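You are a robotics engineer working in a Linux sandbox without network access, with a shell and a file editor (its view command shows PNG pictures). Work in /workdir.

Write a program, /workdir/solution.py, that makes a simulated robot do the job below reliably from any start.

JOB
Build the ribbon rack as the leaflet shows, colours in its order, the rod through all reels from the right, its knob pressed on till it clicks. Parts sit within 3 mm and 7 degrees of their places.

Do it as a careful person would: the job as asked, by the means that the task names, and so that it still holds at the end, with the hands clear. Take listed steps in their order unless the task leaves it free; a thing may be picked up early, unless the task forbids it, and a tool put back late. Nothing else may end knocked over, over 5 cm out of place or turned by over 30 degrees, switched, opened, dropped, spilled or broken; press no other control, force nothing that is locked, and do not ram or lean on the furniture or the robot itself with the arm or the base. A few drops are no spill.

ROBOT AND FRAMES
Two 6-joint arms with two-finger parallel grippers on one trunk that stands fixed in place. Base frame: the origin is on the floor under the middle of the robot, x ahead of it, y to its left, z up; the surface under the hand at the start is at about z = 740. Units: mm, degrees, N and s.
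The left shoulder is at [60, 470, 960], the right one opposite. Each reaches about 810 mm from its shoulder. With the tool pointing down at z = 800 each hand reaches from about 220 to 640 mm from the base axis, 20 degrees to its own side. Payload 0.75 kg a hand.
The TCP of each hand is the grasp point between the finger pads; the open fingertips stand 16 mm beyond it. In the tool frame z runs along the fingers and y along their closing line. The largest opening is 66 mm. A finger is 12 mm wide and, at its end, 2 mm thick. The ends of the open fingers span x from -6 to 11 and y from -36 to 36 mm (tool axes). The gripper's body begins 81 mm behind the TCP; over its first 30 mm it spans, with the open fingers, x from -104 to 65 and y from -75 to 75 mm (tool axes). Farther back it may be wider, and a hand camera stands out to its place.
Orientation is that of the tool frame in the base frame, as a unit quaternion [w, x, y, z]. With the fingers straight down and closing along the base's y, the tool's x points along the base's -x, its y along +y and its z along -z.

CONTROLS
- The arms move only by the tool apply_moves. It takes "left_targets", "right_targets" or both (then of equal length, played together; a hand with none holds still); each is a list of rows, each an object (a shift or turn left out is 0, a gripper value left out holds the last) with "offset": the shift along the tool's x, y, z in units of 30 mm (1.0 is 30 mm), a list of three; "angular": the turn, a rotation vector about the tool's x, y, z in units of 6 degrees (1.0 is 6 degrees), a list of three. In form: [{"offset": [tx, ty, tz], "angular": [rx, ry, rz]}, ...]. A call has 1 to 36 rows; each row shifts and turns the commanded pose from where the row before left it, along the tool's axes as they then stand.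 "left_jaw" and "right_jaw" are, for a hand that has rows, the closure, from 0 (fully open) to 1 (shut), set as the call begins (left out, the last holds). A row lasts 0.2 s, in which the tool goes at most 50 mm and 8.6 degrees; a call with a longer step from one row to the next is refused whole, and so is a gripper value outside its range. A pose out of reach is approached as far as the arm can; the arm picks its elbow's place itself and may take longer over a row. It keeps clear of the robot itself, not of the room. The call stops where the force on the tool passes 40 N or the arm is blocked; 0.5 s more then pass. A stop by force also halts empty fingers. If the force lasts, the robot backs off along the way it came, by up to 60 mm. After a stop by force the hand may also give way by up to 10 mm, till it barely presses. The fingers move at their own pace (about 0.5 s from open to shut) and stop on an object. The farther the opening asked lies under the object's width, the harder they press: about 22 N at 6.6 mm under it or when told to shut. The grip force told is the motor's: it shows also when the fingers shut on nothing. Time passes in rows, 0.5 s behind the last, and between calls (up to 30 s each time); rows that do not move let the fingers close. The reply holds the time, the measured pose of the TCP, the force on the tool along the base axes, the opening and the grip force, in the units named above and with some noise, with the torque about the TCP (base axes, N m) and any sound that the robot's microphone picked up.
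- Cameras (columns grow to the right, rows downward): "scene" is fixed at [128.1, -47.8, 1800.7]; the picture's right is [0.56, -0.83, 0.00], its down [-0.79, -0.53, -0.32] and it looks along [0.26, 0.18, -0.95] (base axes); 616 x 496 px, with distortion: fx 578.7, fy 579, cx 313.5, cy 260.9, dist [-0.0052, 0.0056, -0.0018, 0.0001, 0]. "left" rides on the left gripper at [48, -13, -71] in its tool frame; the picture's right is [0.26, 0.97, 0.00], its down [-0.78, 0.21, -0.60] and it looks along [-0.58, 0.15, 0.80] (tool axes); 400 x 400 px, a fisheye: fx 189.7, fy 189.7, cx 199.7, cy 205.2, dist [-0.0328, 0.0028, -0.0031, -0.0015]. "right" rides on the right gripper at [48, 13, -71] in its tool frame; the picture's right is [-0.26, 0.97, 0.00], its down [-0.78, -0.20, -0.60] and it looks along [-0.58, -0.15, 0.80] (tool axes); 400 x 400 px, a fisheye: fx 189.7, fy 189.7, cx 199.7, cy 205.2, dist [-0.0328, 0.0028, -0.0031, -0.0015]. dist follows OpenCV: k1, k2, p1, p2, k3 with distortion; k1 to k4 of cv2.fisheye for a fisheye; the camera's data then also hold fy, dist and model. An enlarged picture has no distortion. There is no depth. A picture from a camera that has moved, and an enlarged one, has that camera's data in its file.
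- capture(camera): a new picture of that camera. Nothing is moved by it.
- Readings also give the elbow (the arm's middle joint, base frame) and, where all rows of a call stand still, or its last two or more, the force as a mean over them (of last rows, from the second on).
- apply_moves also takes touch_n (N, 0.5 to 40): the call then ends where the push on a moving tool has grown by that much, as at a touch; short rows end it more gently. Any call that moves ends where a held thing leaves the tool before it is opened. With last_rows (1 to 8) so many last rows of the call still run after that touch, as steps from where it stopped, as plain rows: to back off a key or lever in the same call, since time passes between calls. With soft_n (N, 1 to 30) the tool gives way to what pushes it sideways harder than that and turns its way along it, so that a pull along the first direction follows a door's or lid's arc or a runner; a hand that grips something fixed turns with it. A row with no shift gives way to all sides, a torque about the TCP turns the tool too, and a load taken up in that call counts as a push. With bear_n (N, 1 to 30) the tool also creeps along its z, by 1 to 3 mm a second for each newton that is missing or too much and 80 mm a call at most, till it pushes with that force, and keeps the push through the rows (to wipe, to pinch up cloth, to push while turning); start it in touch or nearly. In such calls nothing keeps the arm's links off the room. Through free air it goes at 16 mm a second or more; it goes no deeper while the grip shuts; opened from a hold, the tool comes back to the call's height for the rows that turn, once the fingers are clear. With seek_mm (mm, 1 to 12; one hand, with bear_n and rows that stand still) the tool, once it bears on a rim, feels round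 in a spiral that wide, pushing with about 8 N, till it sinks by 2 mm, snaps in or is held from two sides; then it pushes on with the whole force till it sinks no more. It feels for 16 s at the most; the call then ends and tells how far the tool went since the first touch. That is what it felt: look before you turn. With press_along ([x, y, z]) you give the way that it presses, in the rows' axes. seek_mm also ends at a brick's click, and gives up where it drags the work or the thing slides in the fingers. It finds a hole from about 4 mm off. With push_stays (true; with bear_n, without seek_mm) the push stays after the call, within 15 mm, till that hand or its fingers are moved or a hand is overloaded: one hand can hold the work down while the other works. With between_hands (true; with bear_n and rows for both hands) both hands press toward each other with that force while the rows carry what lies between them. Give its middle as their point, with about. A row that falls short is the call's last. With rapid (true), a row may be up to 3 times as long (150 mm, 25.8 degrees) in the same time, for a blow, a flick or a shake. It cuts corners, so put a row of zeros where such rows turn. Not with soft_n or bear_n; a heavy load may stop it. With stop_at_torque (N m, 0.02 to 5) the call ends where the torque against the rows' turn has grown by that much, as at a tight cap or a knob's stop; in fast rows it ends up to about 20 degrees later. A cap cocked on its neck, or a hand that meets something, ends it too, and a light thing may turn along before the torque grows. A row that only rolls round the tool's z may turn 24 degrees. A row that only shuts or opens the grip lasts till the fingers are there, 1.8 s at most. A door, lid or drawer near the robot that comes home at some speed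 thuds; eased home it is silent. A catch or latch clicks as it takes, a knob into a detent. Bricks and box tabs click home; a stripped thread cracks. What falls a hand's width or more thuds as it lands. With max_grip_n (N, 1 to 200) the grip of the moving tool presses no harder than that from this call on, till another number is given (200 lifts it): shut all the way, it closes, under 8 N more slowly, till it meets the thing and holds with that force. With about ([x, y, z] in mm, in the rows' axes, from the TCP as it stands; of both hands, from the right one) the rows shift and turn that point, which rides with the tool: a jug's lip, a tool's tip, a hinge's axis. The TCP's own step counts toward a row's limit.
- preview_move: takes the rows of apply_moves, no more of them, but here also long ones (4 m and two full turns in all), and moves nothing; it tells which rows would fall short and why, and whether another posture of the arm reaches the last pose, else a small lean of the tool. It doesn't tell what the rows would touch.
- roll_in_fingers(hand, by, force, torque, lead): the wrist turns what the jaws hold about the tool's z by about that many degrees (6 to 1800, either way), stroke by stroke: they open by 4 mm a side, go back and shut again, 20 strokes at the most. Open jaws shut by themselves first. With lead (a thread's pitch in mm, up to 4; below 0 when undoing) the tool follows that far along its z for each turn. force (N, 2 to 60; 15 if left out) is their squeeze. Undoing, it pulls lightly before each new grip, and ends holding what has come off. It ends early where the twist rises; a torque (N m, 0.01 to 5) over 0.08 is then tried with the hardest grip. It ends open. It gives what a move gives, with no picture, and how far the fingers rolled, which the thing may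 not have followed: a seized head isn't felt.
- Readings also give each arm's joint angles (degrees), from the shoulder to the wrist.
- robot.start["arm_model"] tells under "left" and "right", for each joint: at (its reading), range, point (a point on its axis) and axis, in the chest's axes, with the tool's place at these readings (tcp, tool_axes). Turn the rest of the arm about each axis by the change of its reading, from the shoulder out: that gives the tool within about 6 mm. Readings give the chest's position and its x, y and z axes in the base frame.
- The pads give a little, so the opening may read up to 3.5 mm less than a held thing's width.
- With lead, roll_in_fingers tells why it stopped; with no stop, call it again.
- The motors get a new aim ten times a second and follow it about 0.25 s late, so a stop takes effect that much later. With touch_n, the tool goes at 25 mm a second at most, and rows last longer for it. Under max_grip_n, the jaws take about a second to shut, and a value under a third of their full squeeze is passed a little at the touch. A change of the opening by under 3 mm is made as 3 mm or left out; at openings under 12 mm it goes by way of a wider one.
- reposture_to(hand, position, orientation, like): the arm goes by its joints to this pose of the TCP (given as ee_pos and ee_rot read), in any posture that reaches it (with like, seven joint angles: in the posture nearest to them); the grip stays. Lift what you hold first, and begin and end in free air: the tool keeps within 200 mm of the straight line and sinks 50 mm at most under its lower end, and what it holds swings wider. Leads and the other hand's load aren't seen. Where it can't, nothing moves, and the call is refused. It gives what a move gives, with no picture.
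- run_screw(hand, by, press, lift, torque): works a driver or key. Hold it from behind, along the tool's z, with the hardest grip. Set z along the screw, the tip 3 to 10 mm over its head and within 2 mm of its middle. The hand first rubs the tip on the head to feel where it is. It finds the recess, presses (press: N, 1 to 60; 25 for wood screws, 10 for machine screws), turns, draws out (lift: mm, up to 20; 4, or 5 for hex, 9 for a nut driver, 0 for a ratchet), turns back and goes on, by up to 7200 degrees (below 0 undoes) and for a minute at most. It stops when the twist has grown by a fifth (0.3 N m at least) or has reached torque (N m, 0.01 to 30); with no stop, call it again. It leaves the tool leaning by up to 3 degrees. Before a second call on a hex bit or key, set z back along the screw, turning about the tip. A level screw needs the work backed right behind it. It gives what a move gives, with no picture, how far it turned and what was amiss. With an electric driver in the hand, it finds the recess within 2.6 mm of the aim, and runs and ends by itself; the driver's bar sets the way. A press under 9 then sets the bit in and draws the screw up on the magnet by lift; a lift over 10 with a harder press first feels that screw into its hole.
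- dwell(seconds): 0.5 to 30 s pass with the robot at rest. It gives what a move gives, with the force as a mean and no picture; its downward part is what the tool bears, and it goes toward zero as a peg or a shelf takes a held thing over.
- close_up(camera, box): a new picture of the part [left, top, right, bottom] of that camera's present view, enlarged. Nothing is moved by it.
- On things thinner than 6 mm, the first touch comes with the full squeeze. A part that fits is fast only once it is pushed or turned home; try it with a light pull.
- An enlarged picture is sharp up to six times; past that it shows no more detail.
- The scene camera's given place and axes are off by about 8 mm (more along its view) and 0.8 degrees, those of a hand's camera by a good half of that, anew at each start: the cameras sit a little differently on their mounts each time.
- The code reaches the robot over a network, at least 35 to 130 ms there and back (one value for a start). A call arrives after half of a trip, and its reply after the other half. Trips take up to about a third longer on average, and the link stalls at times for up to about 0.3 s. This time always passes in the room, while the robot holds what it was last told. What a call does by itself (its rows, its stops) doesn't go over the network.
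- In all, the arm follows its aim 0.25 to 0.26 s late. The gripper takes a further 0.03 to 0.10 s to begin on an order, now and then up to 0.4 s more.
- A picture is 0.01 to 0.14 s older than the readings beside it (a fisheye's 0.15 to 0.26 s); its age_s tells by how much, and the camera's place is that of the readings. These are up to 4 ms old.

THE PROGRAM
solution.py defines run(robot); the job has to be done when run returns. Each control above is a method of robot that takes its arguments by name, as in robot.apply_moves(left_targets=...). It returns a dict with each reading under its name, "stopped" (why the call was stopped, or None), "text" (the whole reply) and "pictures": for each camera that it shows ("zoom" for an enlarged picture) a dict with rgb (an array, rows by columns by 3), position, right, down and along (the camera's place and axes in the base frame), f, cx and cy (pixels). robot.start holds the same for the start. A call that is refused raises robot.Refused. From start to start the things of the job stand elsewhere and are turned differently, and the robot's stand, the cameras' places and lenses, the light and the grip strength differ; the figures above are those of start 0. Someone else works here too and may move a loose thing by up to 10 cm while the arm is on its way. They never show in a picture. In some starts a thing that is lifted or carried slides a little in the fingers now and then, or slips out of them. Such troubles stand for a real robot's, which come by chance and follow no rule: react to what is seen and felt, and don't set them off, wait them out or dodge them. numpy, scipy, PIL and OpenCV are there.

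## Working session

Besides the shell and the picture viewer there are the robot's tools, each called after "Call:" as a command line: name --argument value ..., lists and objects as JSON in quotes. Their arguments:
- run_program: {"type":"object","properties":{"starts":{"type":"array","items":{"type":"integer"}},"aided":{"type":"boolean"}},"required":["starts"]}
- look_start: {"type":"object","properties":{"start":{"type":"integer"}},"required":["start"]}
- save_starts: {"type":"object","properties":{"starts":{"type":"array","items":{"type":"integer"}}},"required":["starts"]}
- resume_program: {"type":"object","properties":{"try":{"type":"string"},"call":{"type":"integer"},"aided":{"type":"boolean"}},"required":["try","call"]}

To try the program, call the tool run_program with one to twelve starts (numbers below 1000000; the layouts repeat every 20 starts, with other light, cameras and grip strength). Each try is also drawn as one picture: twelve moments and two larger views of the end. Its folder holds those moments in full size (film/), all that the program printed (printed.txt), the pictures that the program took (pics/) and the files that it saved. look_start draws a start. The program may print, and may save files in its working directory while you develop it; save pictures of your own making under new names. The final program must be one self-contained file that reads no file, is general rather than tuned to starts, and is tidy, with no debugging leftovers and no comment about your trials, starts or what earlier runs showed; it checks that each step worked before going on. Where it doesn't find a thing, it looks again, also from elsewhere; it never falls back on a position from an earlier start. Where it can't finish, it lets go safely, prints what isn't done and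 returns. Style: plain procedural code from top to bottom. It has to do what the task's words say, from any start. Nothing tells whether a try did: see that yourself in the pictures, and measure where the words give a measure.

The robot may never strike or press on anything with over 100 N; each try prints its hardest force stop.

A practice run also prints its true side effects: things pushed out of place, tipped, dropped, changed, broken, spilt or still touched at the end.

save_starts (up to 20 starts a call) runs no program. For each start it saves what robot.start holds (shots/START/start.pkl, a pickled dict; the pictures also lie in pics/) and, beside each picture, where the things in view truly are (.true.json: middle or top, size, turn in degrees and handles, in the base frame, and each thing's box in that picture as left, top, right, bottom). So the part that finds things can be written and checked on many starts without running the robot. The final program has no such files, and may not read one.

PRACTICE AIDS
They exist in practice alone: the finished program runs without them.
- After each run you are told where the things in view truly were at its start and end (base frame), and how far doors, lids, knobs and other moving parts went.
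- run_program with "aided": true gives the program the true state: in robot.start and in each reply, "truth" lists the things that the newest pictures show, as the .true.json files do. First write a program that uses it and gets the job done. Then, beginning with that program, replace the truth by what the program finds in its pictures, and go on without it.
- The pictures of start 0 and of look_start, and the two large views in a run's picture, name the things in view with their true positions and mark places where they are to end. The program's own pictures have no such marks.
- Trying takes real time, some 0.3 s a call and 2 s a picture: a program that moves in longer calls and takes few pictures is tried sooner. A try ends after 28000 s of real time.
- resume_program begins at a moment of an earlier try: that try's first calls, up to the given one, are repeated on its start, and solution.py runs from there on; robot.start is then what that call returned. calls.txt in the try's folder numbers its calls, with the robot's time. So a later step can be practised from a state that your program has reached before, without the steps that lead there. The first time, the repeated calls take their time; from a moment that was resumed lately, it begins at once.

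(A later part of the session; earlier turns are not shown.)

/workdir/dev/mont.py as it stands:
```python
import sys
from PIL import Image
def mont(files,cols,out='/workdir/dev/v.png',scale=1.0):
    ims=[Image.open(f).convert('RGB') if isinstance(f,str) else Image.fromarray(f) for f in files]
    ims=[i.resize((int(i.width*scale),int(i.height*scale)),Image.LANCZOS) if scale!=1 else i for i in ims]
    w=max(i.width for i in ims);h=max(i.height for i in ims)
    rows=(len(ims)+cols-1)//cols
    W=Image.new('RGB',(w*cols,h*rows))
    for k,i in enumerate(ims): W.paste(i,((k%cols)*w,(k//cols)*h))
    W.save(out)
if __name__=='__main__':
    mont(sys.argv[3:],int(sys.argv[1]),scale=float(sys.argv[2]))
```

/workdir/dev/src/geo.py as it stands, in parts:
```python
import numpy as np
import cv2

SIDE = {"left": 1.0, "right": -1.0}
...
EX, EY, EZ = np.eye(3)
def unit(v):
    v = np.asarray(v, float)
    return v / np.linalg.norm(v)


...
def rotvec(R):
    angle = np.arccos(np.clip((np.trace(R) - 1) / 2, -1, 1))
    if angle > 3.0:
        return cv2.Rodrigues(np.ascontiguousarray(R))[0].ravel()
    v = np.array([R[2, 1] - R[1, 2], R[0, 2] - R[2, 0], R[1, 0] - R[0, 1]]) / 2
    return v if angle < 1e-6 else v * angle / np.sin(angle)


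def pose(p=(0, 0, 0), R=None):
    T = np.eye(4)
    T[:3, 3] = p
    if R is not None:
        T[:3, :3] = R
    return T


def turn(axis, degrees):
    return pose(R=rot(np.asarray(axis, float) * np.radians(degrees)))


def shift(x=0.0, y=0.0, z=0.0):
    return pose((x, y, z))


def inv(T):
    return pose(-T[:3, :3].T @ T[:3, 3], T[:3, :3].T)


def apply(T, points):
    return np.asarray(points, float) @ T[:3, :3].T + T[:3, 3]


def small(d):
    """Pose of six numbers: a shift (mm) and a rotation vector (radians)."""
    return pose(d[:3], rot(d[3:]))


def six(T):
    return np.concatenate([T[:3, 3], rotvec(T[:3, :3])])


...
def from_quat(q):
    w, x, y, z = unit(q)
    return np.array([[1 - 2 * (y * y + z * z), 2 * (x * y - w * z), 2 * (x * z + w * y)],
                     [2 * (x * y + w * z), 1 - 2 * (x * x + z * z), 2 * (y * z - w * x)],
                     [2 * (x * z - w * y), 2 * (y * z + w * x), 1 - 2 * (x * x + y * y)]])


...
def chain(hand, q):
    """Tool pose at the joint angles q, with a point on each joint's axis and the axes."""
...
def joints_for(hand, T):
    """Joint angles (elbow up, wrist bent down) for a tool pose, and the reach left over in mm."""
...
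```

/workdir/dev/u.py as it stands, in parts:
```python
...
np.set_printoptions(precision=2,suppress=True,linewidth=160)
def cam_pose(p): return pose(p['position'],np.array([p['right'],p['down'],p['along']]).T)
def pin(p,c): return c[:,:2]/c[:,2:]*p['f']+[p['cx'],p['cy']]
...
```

View /workdir/dev/v.png

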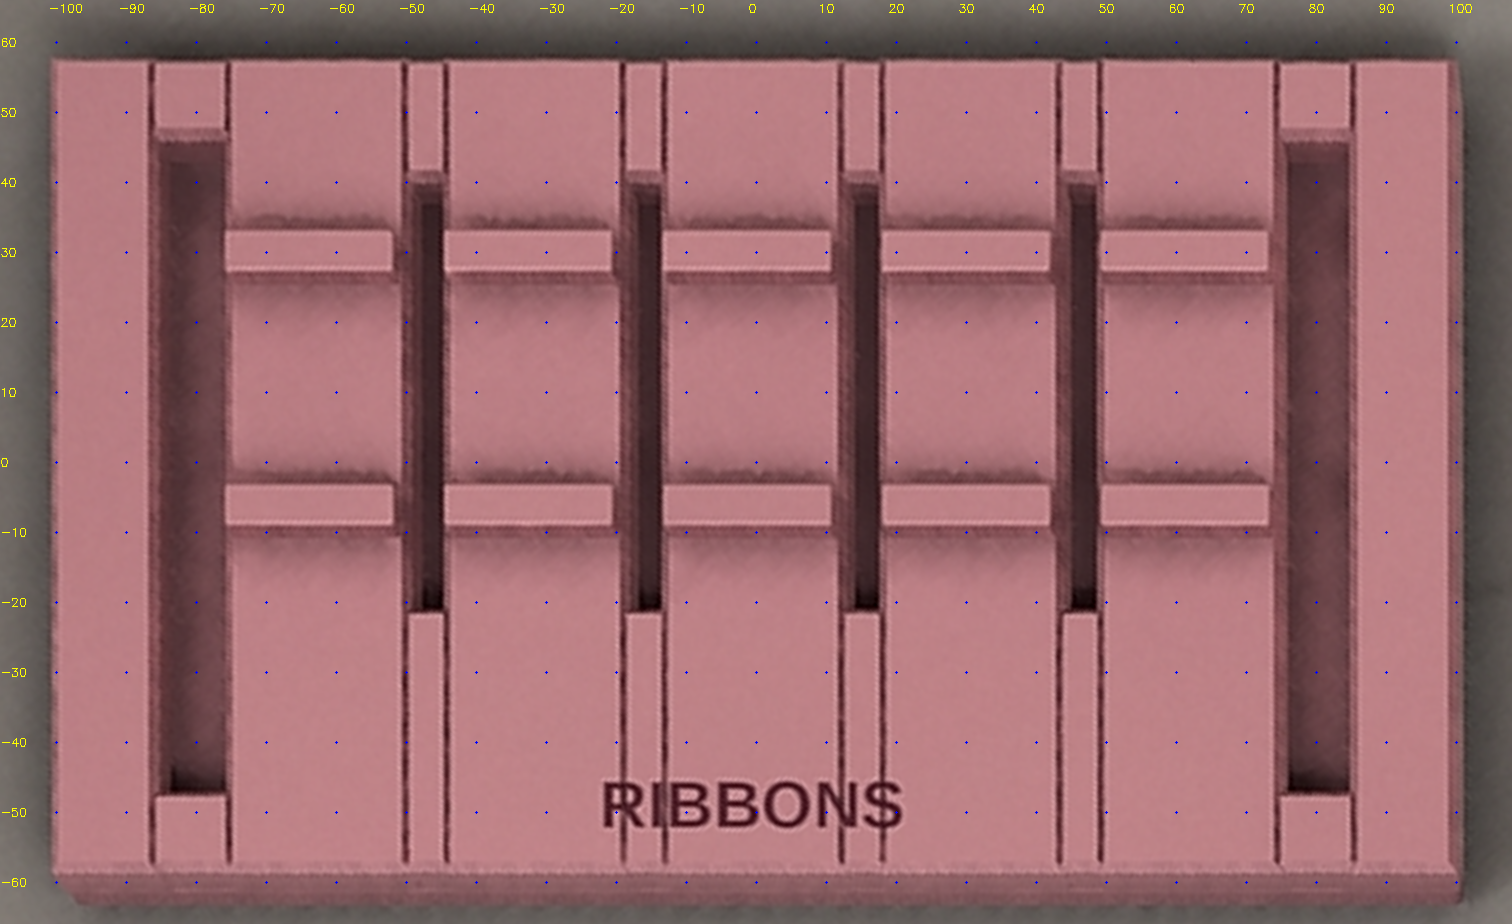

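```bash
cd /workdir && cat > dev/src/shape.py <<'EOF'


# ---------------------------------------------------------------- shapes of the parts
# A shape holds points along its edges (with their directions), convex solids that hide what is
# behind them, and round sides, whose outline depends on the view.

def new_shape():
    return {"points": np.zeros((0, 3)), "tangents": np.zeros((0, 3)), "grooves": np.zeros(0, bool),
            "solids": [], "rounds": []}


def add_line(shape, corners, closed=False, step=3.0, groove=False):
    corners = np.asarray(corners, float)
    if closed:
        corners = np.vstack([corners, corners[:1]])
    for a, b in zip(corners[:-1], corners[1:]):
        n = max(1, int(np.linalg.norm(b - a) / step))
        shape["points"] = np.vstack([shape["points"], a + (b - a) * ((np.arange(n) + 0.5) / n)[:, None]])
        shape["tangents"] = np.vstack([shape["tangents"], np.tile(unit(b - a), (n, 1))])
        shape["grooves"] = np.append(shape["grooves"], [groove] * n)


def ring(x, y, z, radius, n=32):
    a = np.arange(n) * 2 * np.pi / n
    return np.column_stack([np.full(n, x), y + radius * np.cos(a), z + radius * np.sin(a)])


def add_ring(shape, x, y, z, radius, n=32):
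    add_line(shape, ring(x, y, z, radius / np.cos(np.pi / n), n), closed=True, step=99)


def add_solid(shape, corners):
    planes = np.unique(ConvexHull(corners).equations.round(5), axis=0)
    centre = np.mean(corners, axis=0)
    shape["solids"].append((planes, centre, np.linalg.norm(np.asarray(corners) - centre, axis=1).max()))


def box_corners(xs, ys, zs):
    return np.array([[x, y, z] for x in xs for y in ys for z in zs], float)


def level_frame(xs, ys, z):
    return [[xs[0], ys[0], z], [xs[1], ys[0], z], [xs[1], ys[1], z], [xs[0], ys[1], z]]


def add_box(shape, xs, ys, zs, foot=False, step=3.0):
    add_solid(shape, box_corners(xs, ys, zs))
    add_line(shape, level_frame(xs, ys, zs[1]), True, step)
    if foot:
        add_line(shape, level_frame(xs, ys, zs[0]), True, step)
    for x in xs:
        for y in ys:
            add_line(shape, [[x, y, zs[0]], [x, y, zs[1]]], step=step)


def add_round(shape, x0, x1, r0, r1=None, solid=True):
    r1 = r0 if r1 is None else r1
    shape["rounds"].append((x0, x1, r0, r1))
    if solid:
        add_solid(shape, np.vstack([ring(x0, 0, 0, r0, 16), ring(x1, 0, 0, r1, 16)]))


def outline(shape, eye):
    """Edge points, directions and groove marks of a shape as seen from eye (in the shape's frame)."""
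    points, tangents, grooves = [shape["points"]], [shape["tangents"]], [shape["grooves"]]
    for x0, x1, r0, r1 in shape["rounds"]:
        slope = (r1 - r0) / (x1 - x0)
        cosine = (r0 + slope * (eye[0] - x0)) / max(np.hypot(eye[1], eye[2]), 1e-6)
        if abs(cosine) < 0.98:
            n = max(2, int(abs(x1 - x0) / 2.5))
            t = ((np.arange(n) + 0.5) / n)[:, None]
            for a in np.arctan2(eye[2], eye[1]) + np.array([-1, 1]) * np.arccos(cosine):
                p, q = np.array([[x, r * np.cos(a), r * np.sin(a)] for x, r in ((x0, r0), (x1, r1))])
                points.append(p + (q - p) * t)
                tangents.append(np.tile(unit(q - p), (n, 1)))
                grooves.append(np.zeros(n, bool))
    return np.vstack(points), np.vstack(tangents), np.concatenate(grooves)


def hidden(points, eye, solids, grown=-0.25):
    """Which points are hidden from eye by the solids, each grown by so many mm."""
    rays = points - eye
    lengths = np.linalg.norm(rays, axis=1)
    result = np.zeros(len(points), bool)
    for planes, centre, radius in solids:
        along = rays @ (centre - eye) / lengths
        near = np.flatnonzero((np.sum((centre - eye) ** 2) - along ** 2 < (radius + abs(grown)) ** 2) & ~result)
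        if len(near):
            rate = rays[near] @ planes[:, :3].T
            t = (grown - planes[:, :3] @ eye - planes[:, 3]) / np.where(np.abs(rate) < 1e-9, 1e-9, rate)
            first = np.where(rate <= -1e-9, t, 0).max(axis=1)
            last = np.where(rate > -1e-9, t, 1).min(axis=1)
            result[near] = first < last
    return result
EOF
sed -i 's/^import cv2$/import cv2\nfrom scipy.spatial import ConvexHull/' dev/src/geo.py
cat > dev/src/fit.py <<'EOF'


# ---------------------------------------------------------------- fitting shapes to pictures

def camera_pose(picture):
    return pose(picture["position"], np.array([picture["right"], picture["down"], picture["along"]]).T)


def project(lens, points):
    """Pixels of points given in the camera's frame."""
    points = np.asarray(points, float)
    if lens.get("model") == "fisheye":
        r = np.hypot(points[..., 0], points[..., 1]) + 1e-9
        t = np.arctan2(r, points[..., 2])
        k = lens["dist"]
        scale = t * (1 + k[0] * t ** 2 + k[1] * t ** 4 + k[2] * t ** 6 + k[3] * t ** 8) / r
    else:
        scale = 1 / np.maximum(points[..., 2], 1e-3)
    return points[..., :2] * (scale * lens["f"])[..., None] + [lens["cx"], lens["cy"]]


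def prepare(picture):
    """A picture with the slopes of its brightness and of its two colour differences."""
    view = {k: picture[k] for k in ("rgb", "f", "cx", "cy", "model", "dist") if k in picture}
    rgb = picture["rgb"].astype(np.float32)
    logs = np.log(cv2.GaussianBlur(rgb, (0, 0), 0.8) + 0.25 * np.median(rgb) + 4)
    red, green, blue = cv2.split(logs)
    layers = cv2.merge([(red + green + blue) / 3, 1.3 * (red - green), 0.9 * ((red + green) / 2 - blue)])
    view["dx"] = cv2.Sobel(layers, cv2.CV_32F, 1, 0, scale=1 / 8)
    view["dy"] = cv2.Sobel(layers, cv2.CV_32F, 0, 1, scale=1 / 8)
    view["light"] = layers[..., 0].copy()
    view["grain"] = max(float(np.median(np.linalg.norm(view["dx"], axis=2))), 0.002)
    return view


def sample(image, pixels):
    pixels = pixels.astype(np.float32)
    return cv2.remap(image, pixels[..., 0], pixels[..., 1], cv2.INTER_LINEAR, borderMode=cv2.BORDER_REPLICATE)


def in_picture(view, pixels, margin=3):
    height, width = view["rgb"].shape[:2]
    return np.all((pixels > margin) & (pixels < np.array([width, height]) - 1 - margin), axis=-1)


def visible_edges(view, shape, T, others):
    """The edge points of a shape at T (camera frame) that show, given other (shape, pose, margin)s."""
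    eye = inv(T)[:3, 3]
    points, tangents, grooves = outline(shape, eye)
    seen = apply(T, points)
    keep = (seen[:, 2] > 15) & in_picture(view, project(view, seen))
    keep[keep] = ~hidden(points[keep], eye, shape["solids"])
    for other, place, margin in others:
        back = inv(place)
        keep[keep] = ~hidden(apply(back, seen[keep]), back[:3, 3], other["solids"], margin)
    return points[keep], tangents[keep], grooves[keep]


def linearise(view, T, points, tangents):
    """Pixels of edge points, the edges' normals there, and the pixels' change with the shape's six numbers."""
    seen = apply(T, points)
    pixels = project(view, seen)
    by_axis = np.stack([project(view, seen + 0.01 * T[:3, k]) - pixels for k in range(3)], axis=2) * 100
    along = np.einsum("nij,nj->ni", by_axis, tangents)
    normals = along[:, ::-1] * [1, -1] / (np.linalg.norm(along, axis=1, keepdims=True) + 1e-9)
    return pixels, normals, np.concatenate([by_axis, np.cross(points[:, None, :], by_axis)], axis=2)


def edge_candidates(view, pixels, normals, grooves, reach):
    """Offsets along each normal of the four strongest edges (or dark lines) nearby, and their strengths."""
    steps = np.arange(-reach - 1, reach + 1.01, 0.5)
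    across = normals[:, ::-1] * [1, -1]
    at = pixels[:, None, :] + steps[None, :, None] * normals[:, None, :]
    lanes = [at + k * across[:, None, :] for k in (-1.5, 0, 1.5)]
    dx, dy = (sum(sample(view[name], lane) for lane in lanes) / 3 for name in ("dx", "dy"))
    response = np.linalg.norm(dx * normals[:, None, :1] + dy * normals[:, None, 1:], axis=2)
    response -= np.linalg.norm(dx * across[:, None, :1] + dy * across[:, None, 1:], axis=2)
    if grooves.any():
        line, side = at[grooves], 2.0 * normals[grooves][:, None, :]
        left, middle, right = (sample(view["light"], line + k * side) for k in (-1, 0, 1))
        response[grooves] = ((left + right) / 2 - middle - 0.25 * np.abs(left - right)) / 2
    before, here, after = response[:, :-2], response[:, 1:-1], response[:, 2:]
    peaks = np.where((here > before) & (here >= after), here, 0)
    offsets = steps[1:-1] + 0.25 * (before - after) / np.minimum(before - 2 * here + after, -1e-9)
    best = np.argsort(-peaks, axis=1)[:, :4]
    excess = np.maximum(np.take_along_axis(peaks, best, 1) - 1.2 * view["grain"], 0)
    return np.clip(np.take_along_axis(offsets, best, 1), -reach - 2, reach + 2), excess / (excess + 0.02)


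def edge_maps(view, blur):
    """For eight directions, how near each pixel is to an edge with that normal."""
    if ("maps", blur) not in view:
        maps = []
        for a in np.arange(8) * np.pi / 8:
            c, s = np.float32(np.cos(a)), np.float32(np.sin(a))
            response = np.linalg.norm(view["dx"] * c + view["dy"] * s, axis=2)
            response -= np.linalg.norm(view["dy"] * c - view["dx"] * s, axis=2) + 1.5 * view["grain"]
            response = np.maximum(response, 0)
            response = cv2.dilate(response / (response + np.float32(0.025)), np.ones((blur | 1, blur | 1), np.uint8))
            maps.append(cv2.GaussianBlur(response, (0, 0), blur / 2))
        view["maps", blur] = np.array(maps)
    return view["maps", blur]


def search_pose(sights, spread):
    """The few changes of pose within the spread (a covariance) that lay most edge points on edges."""
    rng = np.random.default_rng(0)
    root = np.linalg.cholesky(spread)
    picked = []
    for view, pixels, normals, change in sights:
        some = rng.permutation(len(pixels))[:250]
        bins = np.round(np.arctan2(normals[some, 1], normals[some, 0]) * 8 / np.pi).astype(int) % 8
        picked.append((view, pixels[some], bins, change[some] @ root))
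    moves = np.vstack([change.reshape(-1, 6) for _, _, _, change in picked])
    power, ways = np.linalg.eigh(2 * moves.T @ moves / len(moves))
    sizes = np.sqrt(np.maximum(power, 1e-9))
    if sizes.max() < 1.5:
        return [np.zeros(6)]
    tries = 1.25 * rng.standard_normal((3000, 6)) * np.minimum(1, sizes / 4) @ ways.T
    for blur in (7, 5, 3, 3):
        score = np.zeros(len(tries))
        for view, pixels, bins, change in picked:
            maps = edge_maps(view, blur)
            at = np.rint(pixels[:, :, None] + change @ tries.T).astype(int)
            score += maps[bins[:, None], np.clip(at[:, 1], 0, maps.shape[1] - 1),
                          np.clip(at[:, 0], 0, maps.shape[2] - 1)].sum(axis=0)
        score = score / (len(moves) / 2) - 0.002 * np.sum(tries ** 2, axis=1)
        ranked, kept = tries[np.argsort(-score)[:400]], []
        while len(ranked) and len(kept) < 12:
            kept.append(ranked[0])
            ranked = ranked[np.linalg.norm((ranked - ranked[0]) @ ways * sizes, axis=1) > 1.5 * blur]
        jitter = rng.standard_normal((len(kept), 120, 6)) * np.minimum(0.6, 0.45 * blur / sizes) @ ways.T
        tries = np.vstack([kept, (np.array(kept)[:, None, :] + jitter).reshape(-1, 6)])
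    return [root @ k for k in kept[:3]]


def refine_pose(views, shape, T0, spread, others, start):
    """Pulls a shape onto the edges in the pictures. The pose is T0 @ small(change), in the camera's frame."""
    change, stiffness = start.copy(), np.linalg.inv(spread)
    for reach, widths in ((6, (3.0, 2.2, 1.6, 1.2)), (3, (1.2, 0.9, 0.7, 0.6, 0.6))):
        T = T0 @ small(change)
        rows, offsets, strengths = [], [], []
        for view in views:
            points, tangents, grooves = visible_edges(view, shape, T, others)
            if len(points):
                pixels, normals, by_pose = linearise(view, T, points, tangents)
                found = edge_candidates(view, pixels, normals, grooves, reach)
                rows.append(np.einsum("ni,nij->nj", normals, by_pose))
                offsets.append(found[0])
                strengths.append(found[1])
        if sum(len(r) for r in rows) < 12:
            return None
        rows, offsets, strengths = np.vstack(rows), np.vstack(offsets), np.vstack(strengths)
        step = np.zeros(6)
        for width in widths:
            misses = offsets - (rows @ step)[:, None]
            shares = strengths * np.exp(-0.5 * (misses / width) ** 2)
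            total = shares.sum(axis=1)
            weights = total / (total + 0.15) / (EDGE_NOISE ** 2 * max(1, len(rows) / 150))
            targets = (shares * offsets).sum(axis=1) / (total + 1e-12)
            info = rows.T @ (rows * weights[:, None])
            step = np.linalg.solve(info + stiffness, rows.T @ (weights * targets) - stiffness @ change)
        change = six(small(change) @ small(step))
    match = (strengths * np.exp(-0.5 * (offsets - (rows @ step)[:, None]) ** 2)).max(axis=1)
    return {"pose": T0 @ small(change), "change": change, "info": info, "count": len(rows),
            "match": float(match.mean()), "odd": float(change @ stiffness @ change)}


def fit_shape(views, shape, T0, spread, others=()):
    """Best pose of a shape near T0 (camera frame) in pictures taken from one place, or None."""
    sights = []
    for view in views:
        points, tangents, _ = visible_edges(view, shape, T0, others)
        if len(points):
            sights.append((view,) + linearise(view, T0, points, tangents))
    if sum(len(s[1]) for s in sights) < 12:
        return None
    fits = [refine_pose(views, shape, T0, spread, others, start) for start in search_pose(sights, spread)]
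    return max((f for f in fits if f), key=lambda f: f["match"] - 0.002 * f["odd"], default=None)


EDGE_NOISE = 1.0
EOF
cat >> dev/u.py <<'EOF'
import importlib
def load(*names):
    g=globals()
    for n in names: exec(compile(open(f'/workdir/dev/src/{n}.py').read(),n+'.py','exec'),g)
    return g
def overlay(view,items,S=2,others=()):
    im=cv2.resize(view['rgb'],None,fx=S,fy=S,interpolation=cv2.INTER_CUBIC)
    for k,(shape,T) in enumerate(items):
        oth=list(others)+[(s,t,0.) for j,(s,t) in enumerate(items) if j!=k]
        pts,_,g=visible_edges(view,shape,T,oth)
        if len(pts)==0: continue
        for u in project(view,apply(T,pts)):
            cv2.circle(im,(int(((u[0]+.5)*S-.5)*16),int(((u[1]+.5)*S-.5)*16)),12,[(0,255,0),(0,255,255),(255,255,0),(255,0,255)][k%4],-1,cv2.LINE_AA,4)
    return im
def cov(p,r): return np.diag(np.r_[np.ones(3)*p,np.ones(3)*np.radians(r)]**2)
def cam_cov(T,p,r):
    A=np.array([(six(inv(T)@small(e*1e-4)@T))/1e-4 for e in np.eye(6)]).T
    return A@cov(p,r)@A.T
load('shape','fit')
EOF
cat > dev/t.py <<'EOF'
from u import *
import time
def make_base(top=18,ch=1.2):
    s=new_shape()
    slots=[(-80,4.9,-46.5,46.5)]+[(x,2.4,-20.5,40.5) for x in(-46.5,-15.5,15.5,46.5)]+[(80,4.9,-46.5,46.5)]
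    add_solid(s,box_corners((-100,100),(-58,58),(0,6)))
    add_line(s,level_frame((-99.5,99.5),(-57.5,57.5),top-.5),True)
    add_line(s,level_frame((-99.8,99.8),(-57.8,57.8),.2),True)
    e=[-100]+[v for x,w,_,_ in slots for v in(x-w,x+w)]+[100]
    for a,b in zip(e[::2],e[1::2]): add_solid(s,box_corners((a+.4,b-.4),(-57.6,57.6),(0,top-.4)))
    for x,w,a,b in slots:
        add_line(s,level_frame((x-w-.6,x+w+.6),(a-.6,b+.6),top-.6),True)
        for ys in((-57.6,a-.4),(b+.4,57.6)):
            add_solid(s,box_corners((x-w-1,x+w+1),ys,(0,top-.4)))
            for k in(-1,1): add_line(s,[[x+k*(w+.6),ys[0]+1,top],[x+k*(w+.6),ys[1]-1,top]],groove=True)
    for x in(-62,-31,0,31,62):
        for y in(-8,28): add_box(s,(x-12,x+12),(y-3,y+3),(top,24))
    return s
if __name__=='__main__':
  base=make_base()
  out=[];ims=[]
  for n,(x,y,yaw) in {2:(387,-14,71),13:(386,114,1),0:(445,25,164)}.items():
    L=pickle.load(open(f'runs/005_start{n}/log.pkl','rb'))['log']
    W=shift(x,y,740)@turn(EZ,yaw)
    for i,l in enumerate(L):
        t=time.time()
        p=l['pics'][0]; v=prepare(p)
        T0=inv(cam_pose(p))@W
        f=fit_shape([v],base,T0,cam_cov(T0,*((6,.6) if l['hand']=='scene' else (6,2.2))))
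        out.append((n,i,l['hand'],f))
        E=W@inv(f['pose'])@inv(cam_pose(p))
        if n==2 and i%3==0: print(n,i,l['hand'],f['count'],round(f['match'],2),round(f['odd'],1),apply(E,[p['position']])[0]-p['position'],np.degrees(rotvec(E[:3,:3])),round(time.time()-t,2))
        if n==2 and i in(1,5,17,29,33,45): ims.append(overlay(v,[(base,f['pose'])],1.5))
  print(np.round([o[3]['match'] for o in out],2))
  pickle.dump(out,open('dev/basefits.pkl','wb'))
  mont(ims,3)
EOF
cp dev/t.py dev/t_base.py; python3 dev/t.py
```

```text
2 0 scene 992 0.65 4.6 [-7.14  5.13  5.65] [ 0.28  0.19 -0.67] 0.55
2 3 left 993 0.63 3.4 [ 5.38 -2.06 -1.4 ] [ 3.03  0.65 -1.31] 0.35
2 6 left 964 0.66 3.2 [ 5.6   0.4  -3.58] [ 2.88  0.21 -0.91] 0.34
2 9 left 907 0.58 2.4 [ 3.43  1.33 -3.53] [ 2.78 -0.16 -0.28] 0.29
2 12 left 959 0.48 5.1 [ 9.3   1.83 -1.39] [ 3.45  0.6  -0.36] 0.41
2 15 left 960 0.49 2.6 [ 3.65 -1.04 -0.53] [ 1.32  1.35 -2.57] 0.41
2 18 left 981 0.53 3.1 [ 4.37 -0.31 -1.93] [ 2.28  1.51 -2.06] 0.41
2 21 left 993 0.69 4.8 [ 9.48  3.11 -3.02] [ 2.88 -0.04  0.3 ] 0.26
2 24 left 998 0.73 5.1 [ 7.28  1.99 -7.85] [ 2.81  0.1  -0.46] 0.3
2 27 right 950 0.62 1.8 [-0.93 -7.83 -1.37] [-0.21  0.19 -0.19] 0.28
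2 30 right 992 0.67 2.2 [-0.26 -8.69 -0.07] [ 0.32  0.49 -0.48] 0.26
2 33 right 967 0.61 2.8 [ 0.9  -9.71 -1.77] [-0.03  0.06 -0.44] 0.27
2 36 right 933 0.56 3.2 [  1.96 -10.47  -0.46] [ 0.08  0.08 -0.66] 0.29
2 39 right 950 0.6 2.6 [ 4.03 -7.71  1.52] [ 1.21  0.84 -0.23] 0.34
2 42 right 992 0.68 2.7 [ 4.53 -7.68  2.03] [ 0.21  1.28 -0.2 ] 0.35
2 45 right 949 0.69 0.8 [ 0.56 -4.56  1.42] [ 0.32  0.65 -0.22] 0.39
2 48 right 925 0.44 1.8 [ 4.36 -5.58  1.81] [-0.03  0.96 -0.7 ] 0.37
[0.65 0.6  0.57 0.63 0.59 0.69 0.66 0.65 0.62 0.58 0.6  0.71 0.48 0.55 0.61 0.49 0.33 0.71 0.53 0.63 0.55 0.69 0.7  0.74 0.73 0.63 0.66 0.62 0.53 0.65 0.67
 0.58 0.68 0.61 0.67 0.62 0.56 0.63 0.62 0.6  0.69 0.5  0.68 0.73 0.73 0.69 0.71 0.62 0.44 0.67 0.65 0.56 0.6  0.51 0.62 0.57 0.63 0.57 0.59 0.52 0.61 0.65
 0.61 0.53 0.64 0.57 0.66 0.45 0.66 0.57 0.65 0.59 0.63 0.52 0.49 0.47 0.5  0.52 0.5  0.43 0.53 0.4  0.41 0.51 0.5  0.59 0.47 0.53 0.5  0.53 0.53 0.51 0.46
 0.5  0.53 0.49 0.53 0.55 0.65 0.52 0.64 0.63 0.56 0.63 0.52 0.44 0.64 0.52 0.57 0.62 0.66 0.54 0.6  0.58 0.57 0.58 0.49 0.61 0.56 0.62 0.61 0.61 0.47 0.58
 0.54 0.55 0.53 0.6  0.53 0.54 0.39 0.48 0.35 0.39 0.58 0.33 0.47 0.51 0.54 0.39 0.48 0.35 0.41 0.52 0.54 0.54 0.49]
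```

View /workdir/dev/v.png

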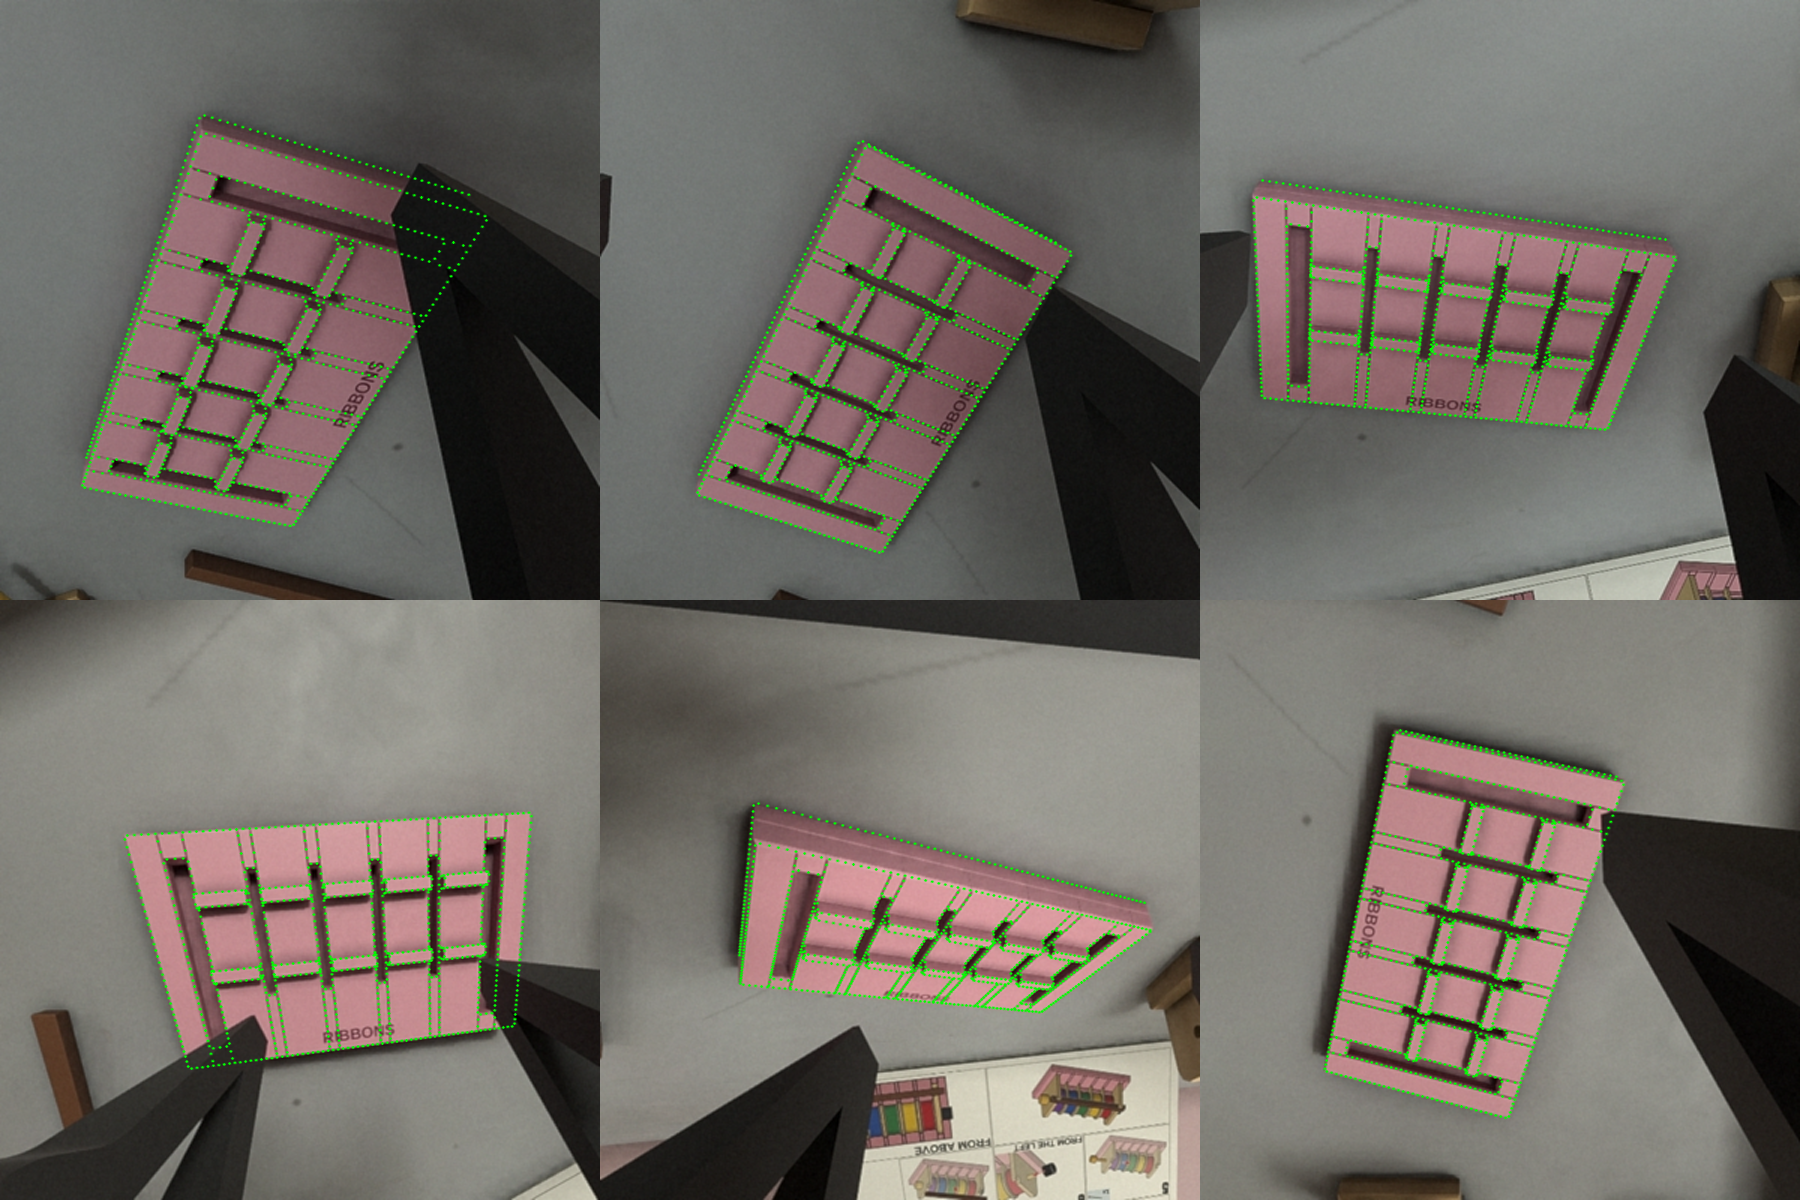

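```bash
cd /workdir && cat > dev/dims.py <<'EOF'
from u import *
def fit_dims(build,params,data,iters=6,free=None,reach=(5,4,3,3,2,2,2,2,2,2),prior=None,verbose=True):
    """data: list of [views, T, others]; T updated in place"""
    names=free or list(params)
    for it in range(iters):
        s=build(**params); sp={}
        for k in names:
            for e in (1e-3,-1e-3):
                t=build(**dict(params,**{k:params[k]+e}))
                if len(t['points'])==len(s['points']): sp[k]=(t,e);break
        A=np.eye(len(names))*0.3;b=np.zeros(len(names));store=[];rs=[]
        for d in data:
            views,T=d[0],d[1]; eye=inv(T)[:3,3]
            P,Tn,G=outline(s,eye)
            dP=[]
            for k in names:
                Q=outline(sp[k][0],eye)[0]
                dP.append((Q-P)/sp[k][1] if Q.shape==P.shape else 0*P)
            dP=np.stack(dP,2)
            Js=[];Jp=[];r=[];w=[]
            for v in views:
                seen=apply(T,P); keep=(seen[:,2]>15)&in_picture(v,project(v,seen))
                keep[keep]=~hidden(P[keep],eye,s['solids'])
                for other,place,margin in (d[2] if len(d)>2 else ()):
                    back=inv(place); keep[keep]=~hidden(apply(back,seen[keep]),back[:3,3],other['solids'],margin)
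                if keep.sum()<3: continue
                px,n,J=linearise(v,T,P[keep],Tn[keep])
                o,st=edge_candidates(v,px,n,G[keep],reach[it])
                sh=st*np.exp(-.5*(o/(reach[it]/2.2))**2); tot=sh.sum(1)
                row=np.einsum('ni,nij->nj',n,J)
                Js.append(row);Jp.append(np.einsum('ni,nij->nj',row[:,:3],dP[keep]));r.append((sh*o).sum(1)/(tot+1e-12));w.append(tot/(tot+.15))
            Js,Jp,r,w=np.vstack(Js),np.vstack(Jp),np.concatenate(r),np.concatenate(w)
            Hs=np.linalg.inv(Js.T@(Js*w[:,None])+np.diag([.1,.1,.1,1e3,1e3,1e3]));C=Js.T@(Jp*w[:,None]);gs=Js.T@(w*r)
            A+=Jp.T@(Jp*w[:,None])-C.T@Hs@C;b+=Jp.T@(w*r)-C.T@Hs@gs
            store.append((Hs,C,gs));rs.append((np.sum(w*r*r),w.sum(),len(w)))
        x=np.linalg.solve(A,b)
        for k,v in zip(names,x): params[k]+=v
        for d,(Hs,C,gs) in zip(data,store): d[1]=d[1]@small(Hs@(gs-C@x))
        rs=np.sum(rs,0)
    if verbose: print('rms',round(np.sqrt(rs[0]/rs[1]),3),'w',round(rs[1]/rs[2],2),{k:round(float(v),2) for k,v in params.items()})
    return params
EOF
cat > dev/t.py <<'EOF'
from dims import *
def make_base(top,ox,oy,oz,fx,fy,fz,ex,ew,ea,eb,dw,da,db,sz,ge,gd,p1,rl,r0,r1,rw,rz,rb):
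    s=new_shape()
    slots=[(-ex,ew,ea,eb,ge)]+[(x*p1,dw,da,db,gd) for x in(-1.5,-.5,.5,1.5)]+[(ex,ew,ea,eb,ge)]
    add_solid(s,box_corners((-fx,fx),(-fy,fy),(0,6)))
    add_line(s,level_frame((-ox,ox),(-oy,oy),oz),True,3.01)
    add_line(s,level_frame((-fx,fx),(-fy,fy),fz),True,3.01)
    e=[-ox]+[v for x,w,_,_,_ in slots for v in(x-w,x+w)]+[ox]
    for a,b in zip(e[::2],e[1::2]): add_solid(s,box_corners((a,b),(-oy,oy),(0,min(oz,sz))))
    for x,w,a,b,g in slots:
        add_line(s,level_frame((x-w,x+w),(a,b),sz),True,3.01)
        for ys in((-oy,a),(b,oy)):
            add_solid(s,box_corners((x-w-1,x+w+1),ys,(0,min(oz,sz))))
            for k in(-1,1): add_line(s,[[x+k*g,ys[0]+1,top],[x+k*g,ys[1]-1,top]],step=3.01,groove=True)
    for x in np.arange(-2,3)*p1:
        for y in(r0,r1): add_box(s,(x-rl,x+rl),(y-rw,y+rw),(rb,rz),step=3.01)
    return s
P=dict(top=16,ox=99.5,oy=57.5,oz=15.5,fx=99.8,fy=57.8,fz=.2,ex=80,ew=5.5,ea=-47,eb=47,dw=3,da=-21,db=41,sz=15.4,ge=5.5,gd=3,p1=31,rl=12,r0=-8,r1=28,rw=3,rz=24,rb=16.5)
out=pickle.load(open('dev/basefits.pkl','rb'))
Ls={n:pickle.load(open(f'runs/005_start{n}/log.pkl','rb'))['log'] for n in(2,13,0)}
data=[[[prepare(Ls[n][i]['pics'][0])],f['pose']@shift(0,0,2)] for n,i,h,f in out]
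fit_dims(make_base,P,data[::2],iters=9,free=[k for k in P if k not in('p1','rz','rb')])
base=make_base(**P)
res=[]
for (n,i,h,f),d in zip(out,data):
    g=fit_shape(d[0],base,d[1],cov(2,1)); res.append((n,i,h,g))
print(np.round([o[3]['match'] for o in res[:49]],2))
pickle.dump(res,open('dev/basefits2.pkl','wb'))
EOF
python3 dev/t.py; cp dev/t.py dev/t_base.py
```

```text
rms 0.513 w 0.7 {'top': 18.6, 'ox': 100.1, 'oy': 58.1, 'oz': 17.5, 'fx': 99.59, 'fy': 57.66, 'fz': 0.62, 'ex': 80.03, 'ew': 4.87, 'ea': -46.79, 'eb': 46.74, 'dw': 2.25, 'da': -21.02, 'db': 40.76, 'sz': 17.62, 'ge': 5.42, 'gd': 2.93, 'p1': 31.0, 'rl': 12.25, 'r0': -8.16, 'r1': 27.84, 'rw': 2.98, 'rz': 24.0, 'rb': 16.5}
[0.69 0.65 0.6  0.71 0.67 0.74 0.64 0.66 0.63 0.56 0.62 0.71 0.47 0.58 0.65 0.56 0.35 0.69 0.61 0.62 0.57 0.68 0.71 0.71 0.7  0.63 0.65 0.62 0.57 0.66 0.67
 0.58 0.68 0.6  0.69 0.6  0.59 0.63 0.66 0.55 0.69 0.48 0.64 0.68 0.73 0.69 0.65 0.58 0.44]
```

```bash
cd /workdir && cat > dev/t_arm.py <<'EOF'
from u import *
from scipy.optimize import least_squares
res=pickle.load(open('dev/basefits2.pkl','rb'))
D={n:pickle.load(open(f'runs/005_start{n}/log.pkl','rb')) for n in(2,13,0)}
Wt={2:(387,-14,71),13:(386,114,1),0:(445,25,164)}
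def torques(h,q):
    T,P,A=chain(h,q)
    ms=[(2,(P[1]+P[2])/2,0.8),(4,(P[2]+P[3])/2,0.8),(6,P[3]+T[:3,2]*80,0.7)]
    return np.array([sum(np.cross(c-P[j],[0,0,-9.81*m])@A[j] for k,c,m in ms if j<k)/1000 for j in range(6)])
def model(h,q,x,terms,ex):
    dq=np.zeros(6);i=0
    tau=torques(h,q)
    for t in terms:
        if t=='off': dq+=x[i:i+6];i+=6
        if t=='grav': dq[1:5]+=x[i:i+4]*tau[1:5];i+=4
        if t=='gain': dq+=x[i:i+6]*q;i+=6
        if t=='lag': dq+=x[i:i+6]*np.sign(ex['lag']);i+=6
        if t=='gsign': dq[3:5]+=x[i:i+2]*np.tanh(tau[3:5]/0.03);i+=2
        if t=='sin': dq+=x[i:i+6]*np.sin(q)+x[i+6:i+12]*np.cos(q);i+=12
    T=chain(h,q+np.radians(dq))[0]
    if 'root' in terms:
        S=shift(60,470*SIDE[h],960); T=S@small(x[-6:]*SC)@inv(S)@T
    return T
SC=np.r_[1,1,1,np.radians([1,1,1])]
N={'off':6,'grav':4,'gain':6,'lag':6,'gsign':2,'sin':12,'root':6}
if __name__=='__main__':
  for terms in (['off'],['off','grav'],['off','grav','root'],['off','grav','gain'],['off','grav','lag'],['off','grav','gsign'],['off','grav','sin']):
    print(terms)
    for n in D:
      W=shift(*Wt[n][:2],739.4)@turn(EZ,Wt[n][2]); st=D[n]['start']
      for h in SIDE:
        rows=[]
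        for nn,i,hh,f in res:
            if nn==n and hh==h and f['match']>.42:
                l=D[n]['log'][i];r=l['r']
                T=pose(r[h+'_ee_pos'],from_quat(r[h+'_ee_rot']));q=joints_for(h,T)[0]
                rows.append((q,inv(T)@cam_pose(l['pics'][0]),f['pose'],dict(lag=joints_for(h,l['cmd'])[0]-q)))
        k=sum(N[t] for t in terms)
        def F(x,raw=False):
            o=[]
            for q,M,CT,ex in rows:
                C=model(h,q,x[9:],terms,ex)@M@small(x[:6]*SC)
                o.append(six(inv(W@shift(x[6],x[7])@turn(EZ,x[8]))@C@CT)/SC)
            o=np.array(o)
            if raw: return o
            return np.r_[(o/[.5,.5,.5,.25,.25,.25]).ravel(),x[:6]/[3,3,3,.3,.3,.3],x[6:9]/.3,x[9:]/3]
        x=least_squares(F,np.zeros(9+k),loss='soft_l1').x
        print(' ',n,h[0],'rms',F(x,True).std(0),*((' cam',x[:6],x[9:]) if terms[-1] in('grav','lag') else ()))
EOF
python3 dev/t_arm.py
```

```text
['off']
  2 l rms [0.51 0.41 0.7  0.21 0.13 0.08]
  2 r rms [0.63 0.53 1.   0.2  0.25 0.15]
  13 l rms [0.56 0.52 0.72 0.17 0.22 0.08]
  13 r rms [0.62 0.48 0.65 0.18 0.18 0.12]
  0 l rms [0.83 0.41 0.72 0.15 0.24 0.12]
  0 r rms [0.22 0.31 0.37 0.21 0.08 0.08]
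['off', 'grav']
  2 l rms [0.65 0.35 0.56 0.2  0.14 0.1 ]  cam [-0.52  1.59  2.9   0.5   0.28  0.22] [ 0.23  1.32 -0.73  0.88  2.15  0.75 -0.08  0.01 -0.57 -0.17]
  2 r rms [0.66 0.52 0.95 0.21 0.25 0.14]  cam [-4.59 -0.02 -3.46 -0.15  0.55  0.32] [-0.65  0.15  0.13  0.82  0.45 -0.05 -0.01 -0.03 -0.13 -0.05]
  13 l rms [0.58 0.54 0.66 0.16 0.21 0.07]  cam [-2.96  2.02 -2.35  0.18 -0.13 -0.06] [ 0.83 -0.13  0.23 -1.78  0.15  1.26  0.02 -0.04 -0.39  0.09]
  13 r rms [0.62 0.46 0.66 0.18 0.17 0.13]  cam [-0.72  0.15 -0.14  0.28  0.06  0.03] [ 0.72  0.03  0.12 -2.31  0.08 -1.97  0.01 -0.09  0.14  0.43]
  0 l rms [0.83 0.38 0.73 0.15 0.24 0.13]  cam [ 1.32  0.92 -0.64 -0.02  0.01 -0.01] [ 0.16 -0.19  0.19 -0.54  0.62 -0.76  0.01 -0.06  0.13  0.23]
  0 r rms [0.23 0.32 0.32 0.19 0.09 0.08]  cam [-0.77  2.12 -8.02  0.42  0.36  0.21] [-0.42 -0.47 -0.1   1.7  -0.12 -0.2   0.02  0.12  0.27  0.2 ]
['off', 'grav', 'root']
  2 l rms [0.45 0.33 0.53 0.22 0.13 0.08]
  2 r rms [0.72 0.53 0.88 0.22 0.23 0.14]
  13 l rms [0.57 0.54 0.58 0.15 0.21 0.07]
  13 r rms [0.63 0.46 0.67 0.17 0.15 0.11]
  0 l rms [0.8  0.38 0.64 0.12 0.24 0.12]
  0 r rms [0.16 0.27 0.32 0.16 0.08 0.08]
['off', 'grav', 'gain']
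  2 l rms [0.59 0.33 0.57 0.18 0.16 0.14]
  2 r rms [0.57 0.45 1.   0.22 0.25 0.14]
  13 l rms [0.58 0.46 0.62 0.17 0.22 0.08]
  13 r rms [0.57 0.42 0.67 0.18 0.16 0.14]
  0 l rms [0.8  0.39 0.65 0.15 0.25 0.12]
  0 r rms [0.16 0.28 0.33 0.19 0.09 0.09]
['off', 'grav', 'lag']
  2 l rms [0.59 0.32 0.61 0.2  0.15 0.1 ]  cam [-0.61  1.72  2.96  0.51  0.3   0.22] [ 0.25  0.7  -0.69  0.87  2.16  0.72 -0.08 -0.03 -0.75 -0.33 -0.01 -0.7  -0.03 -0.01 -0.02 -0.01]
  2 r rms [0.66 0.51 0.94 0.21 0.25 0.14]  cam [-4.62 -0.02 -3.41 -0.14  0.56  0.32] [-0.64  0.07  0.18  0.81  0.46 -0.04 -0.01 -0.05 -0.1  -0.1   0.01 -0.07 -0.01  0.   -0.01 -0.02]
  13 l rms [0.56 0.53 0.67 0.16 0.21 0.07]  cam [-3.01  2.02 -2.28  0.18 -0.12 -0.05] [ 0.83 -0.07  0.23 -1.79  0.14  1.25  0.02 -0.04 -0.16  0.04  0.01  0.07 -0.    0.03 -0.01 -0.01]
  13 r rms [0.64 0.42 0.68 0.17 0.17 0.13]  cam [-0.79  0.07 -0.14  0.29  0.06  0.03] [ 0.73  0.02  0.11 -2.32  0.09 -1.95  0.01 -0.09  0.14  0.47 -0.   -0.02 -0.    0.    0.02 -0.04]
  0 l rms [0.83 0.37 0.74 0.15 0.24 0.13]  cam [ 1.25  0.91 -0.56 -0.02  0.01 -0.01] [ 0.16 -0.11  0.24 -0.55  0.62 -0.78  0.01 -0.07  0.13  0.31  0.01  0.11 -0.   -0.    0.01 -0.01]
  0 r rms [0.21 0.28 0.32 0.2  0.07 0.08]  cam [-0.87  2.1  -8.14  0.41  0.36  0.22] [-0.41 -0.23 -0.15  1.68 -0.1  -0.19  0.02  0.13  0.19  0.02  0.02  0.23  0.01 -0.02 -0.02  0.01]
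['off', 'grav', 'gsign']
  2 l rms [0.65 0.34 0.56 0.19 0.14 0.11]
  2 r rms [0.67 0.49 0.95 0.21 0.26 0.14]
  13 l rms [0.57 0.57 0.65 0.16 0.21 0.07]
  13 r rms [0.62 0.46 0.65 0.18 0.17 0.13]
  0 l rms [0.84 0.37 0.72 0.15 0.24 0.13]
  0 r rms [0.22 0.31 0.32 0.19 0.09 0.08]
['off', 'grav', 'sin']
  2 l rms [0.51 0.33 0.55 0.17 0.16 0.16]
  2 r rms [0.45 0.25 1.06 0.22 0.22 0.14]
  13 l rms [0.56 0.44 0.62 0.17 0.21 0.08]
  13 r rms [0.56 0.4  0.67 0.17 0.16 0.14]
  0 l rms [0.81 0.37 0.63 0.15 0.26 0.12]
  0 r rms [0.15 0.26 0.32 0.18 0.08 0.1 ]
```

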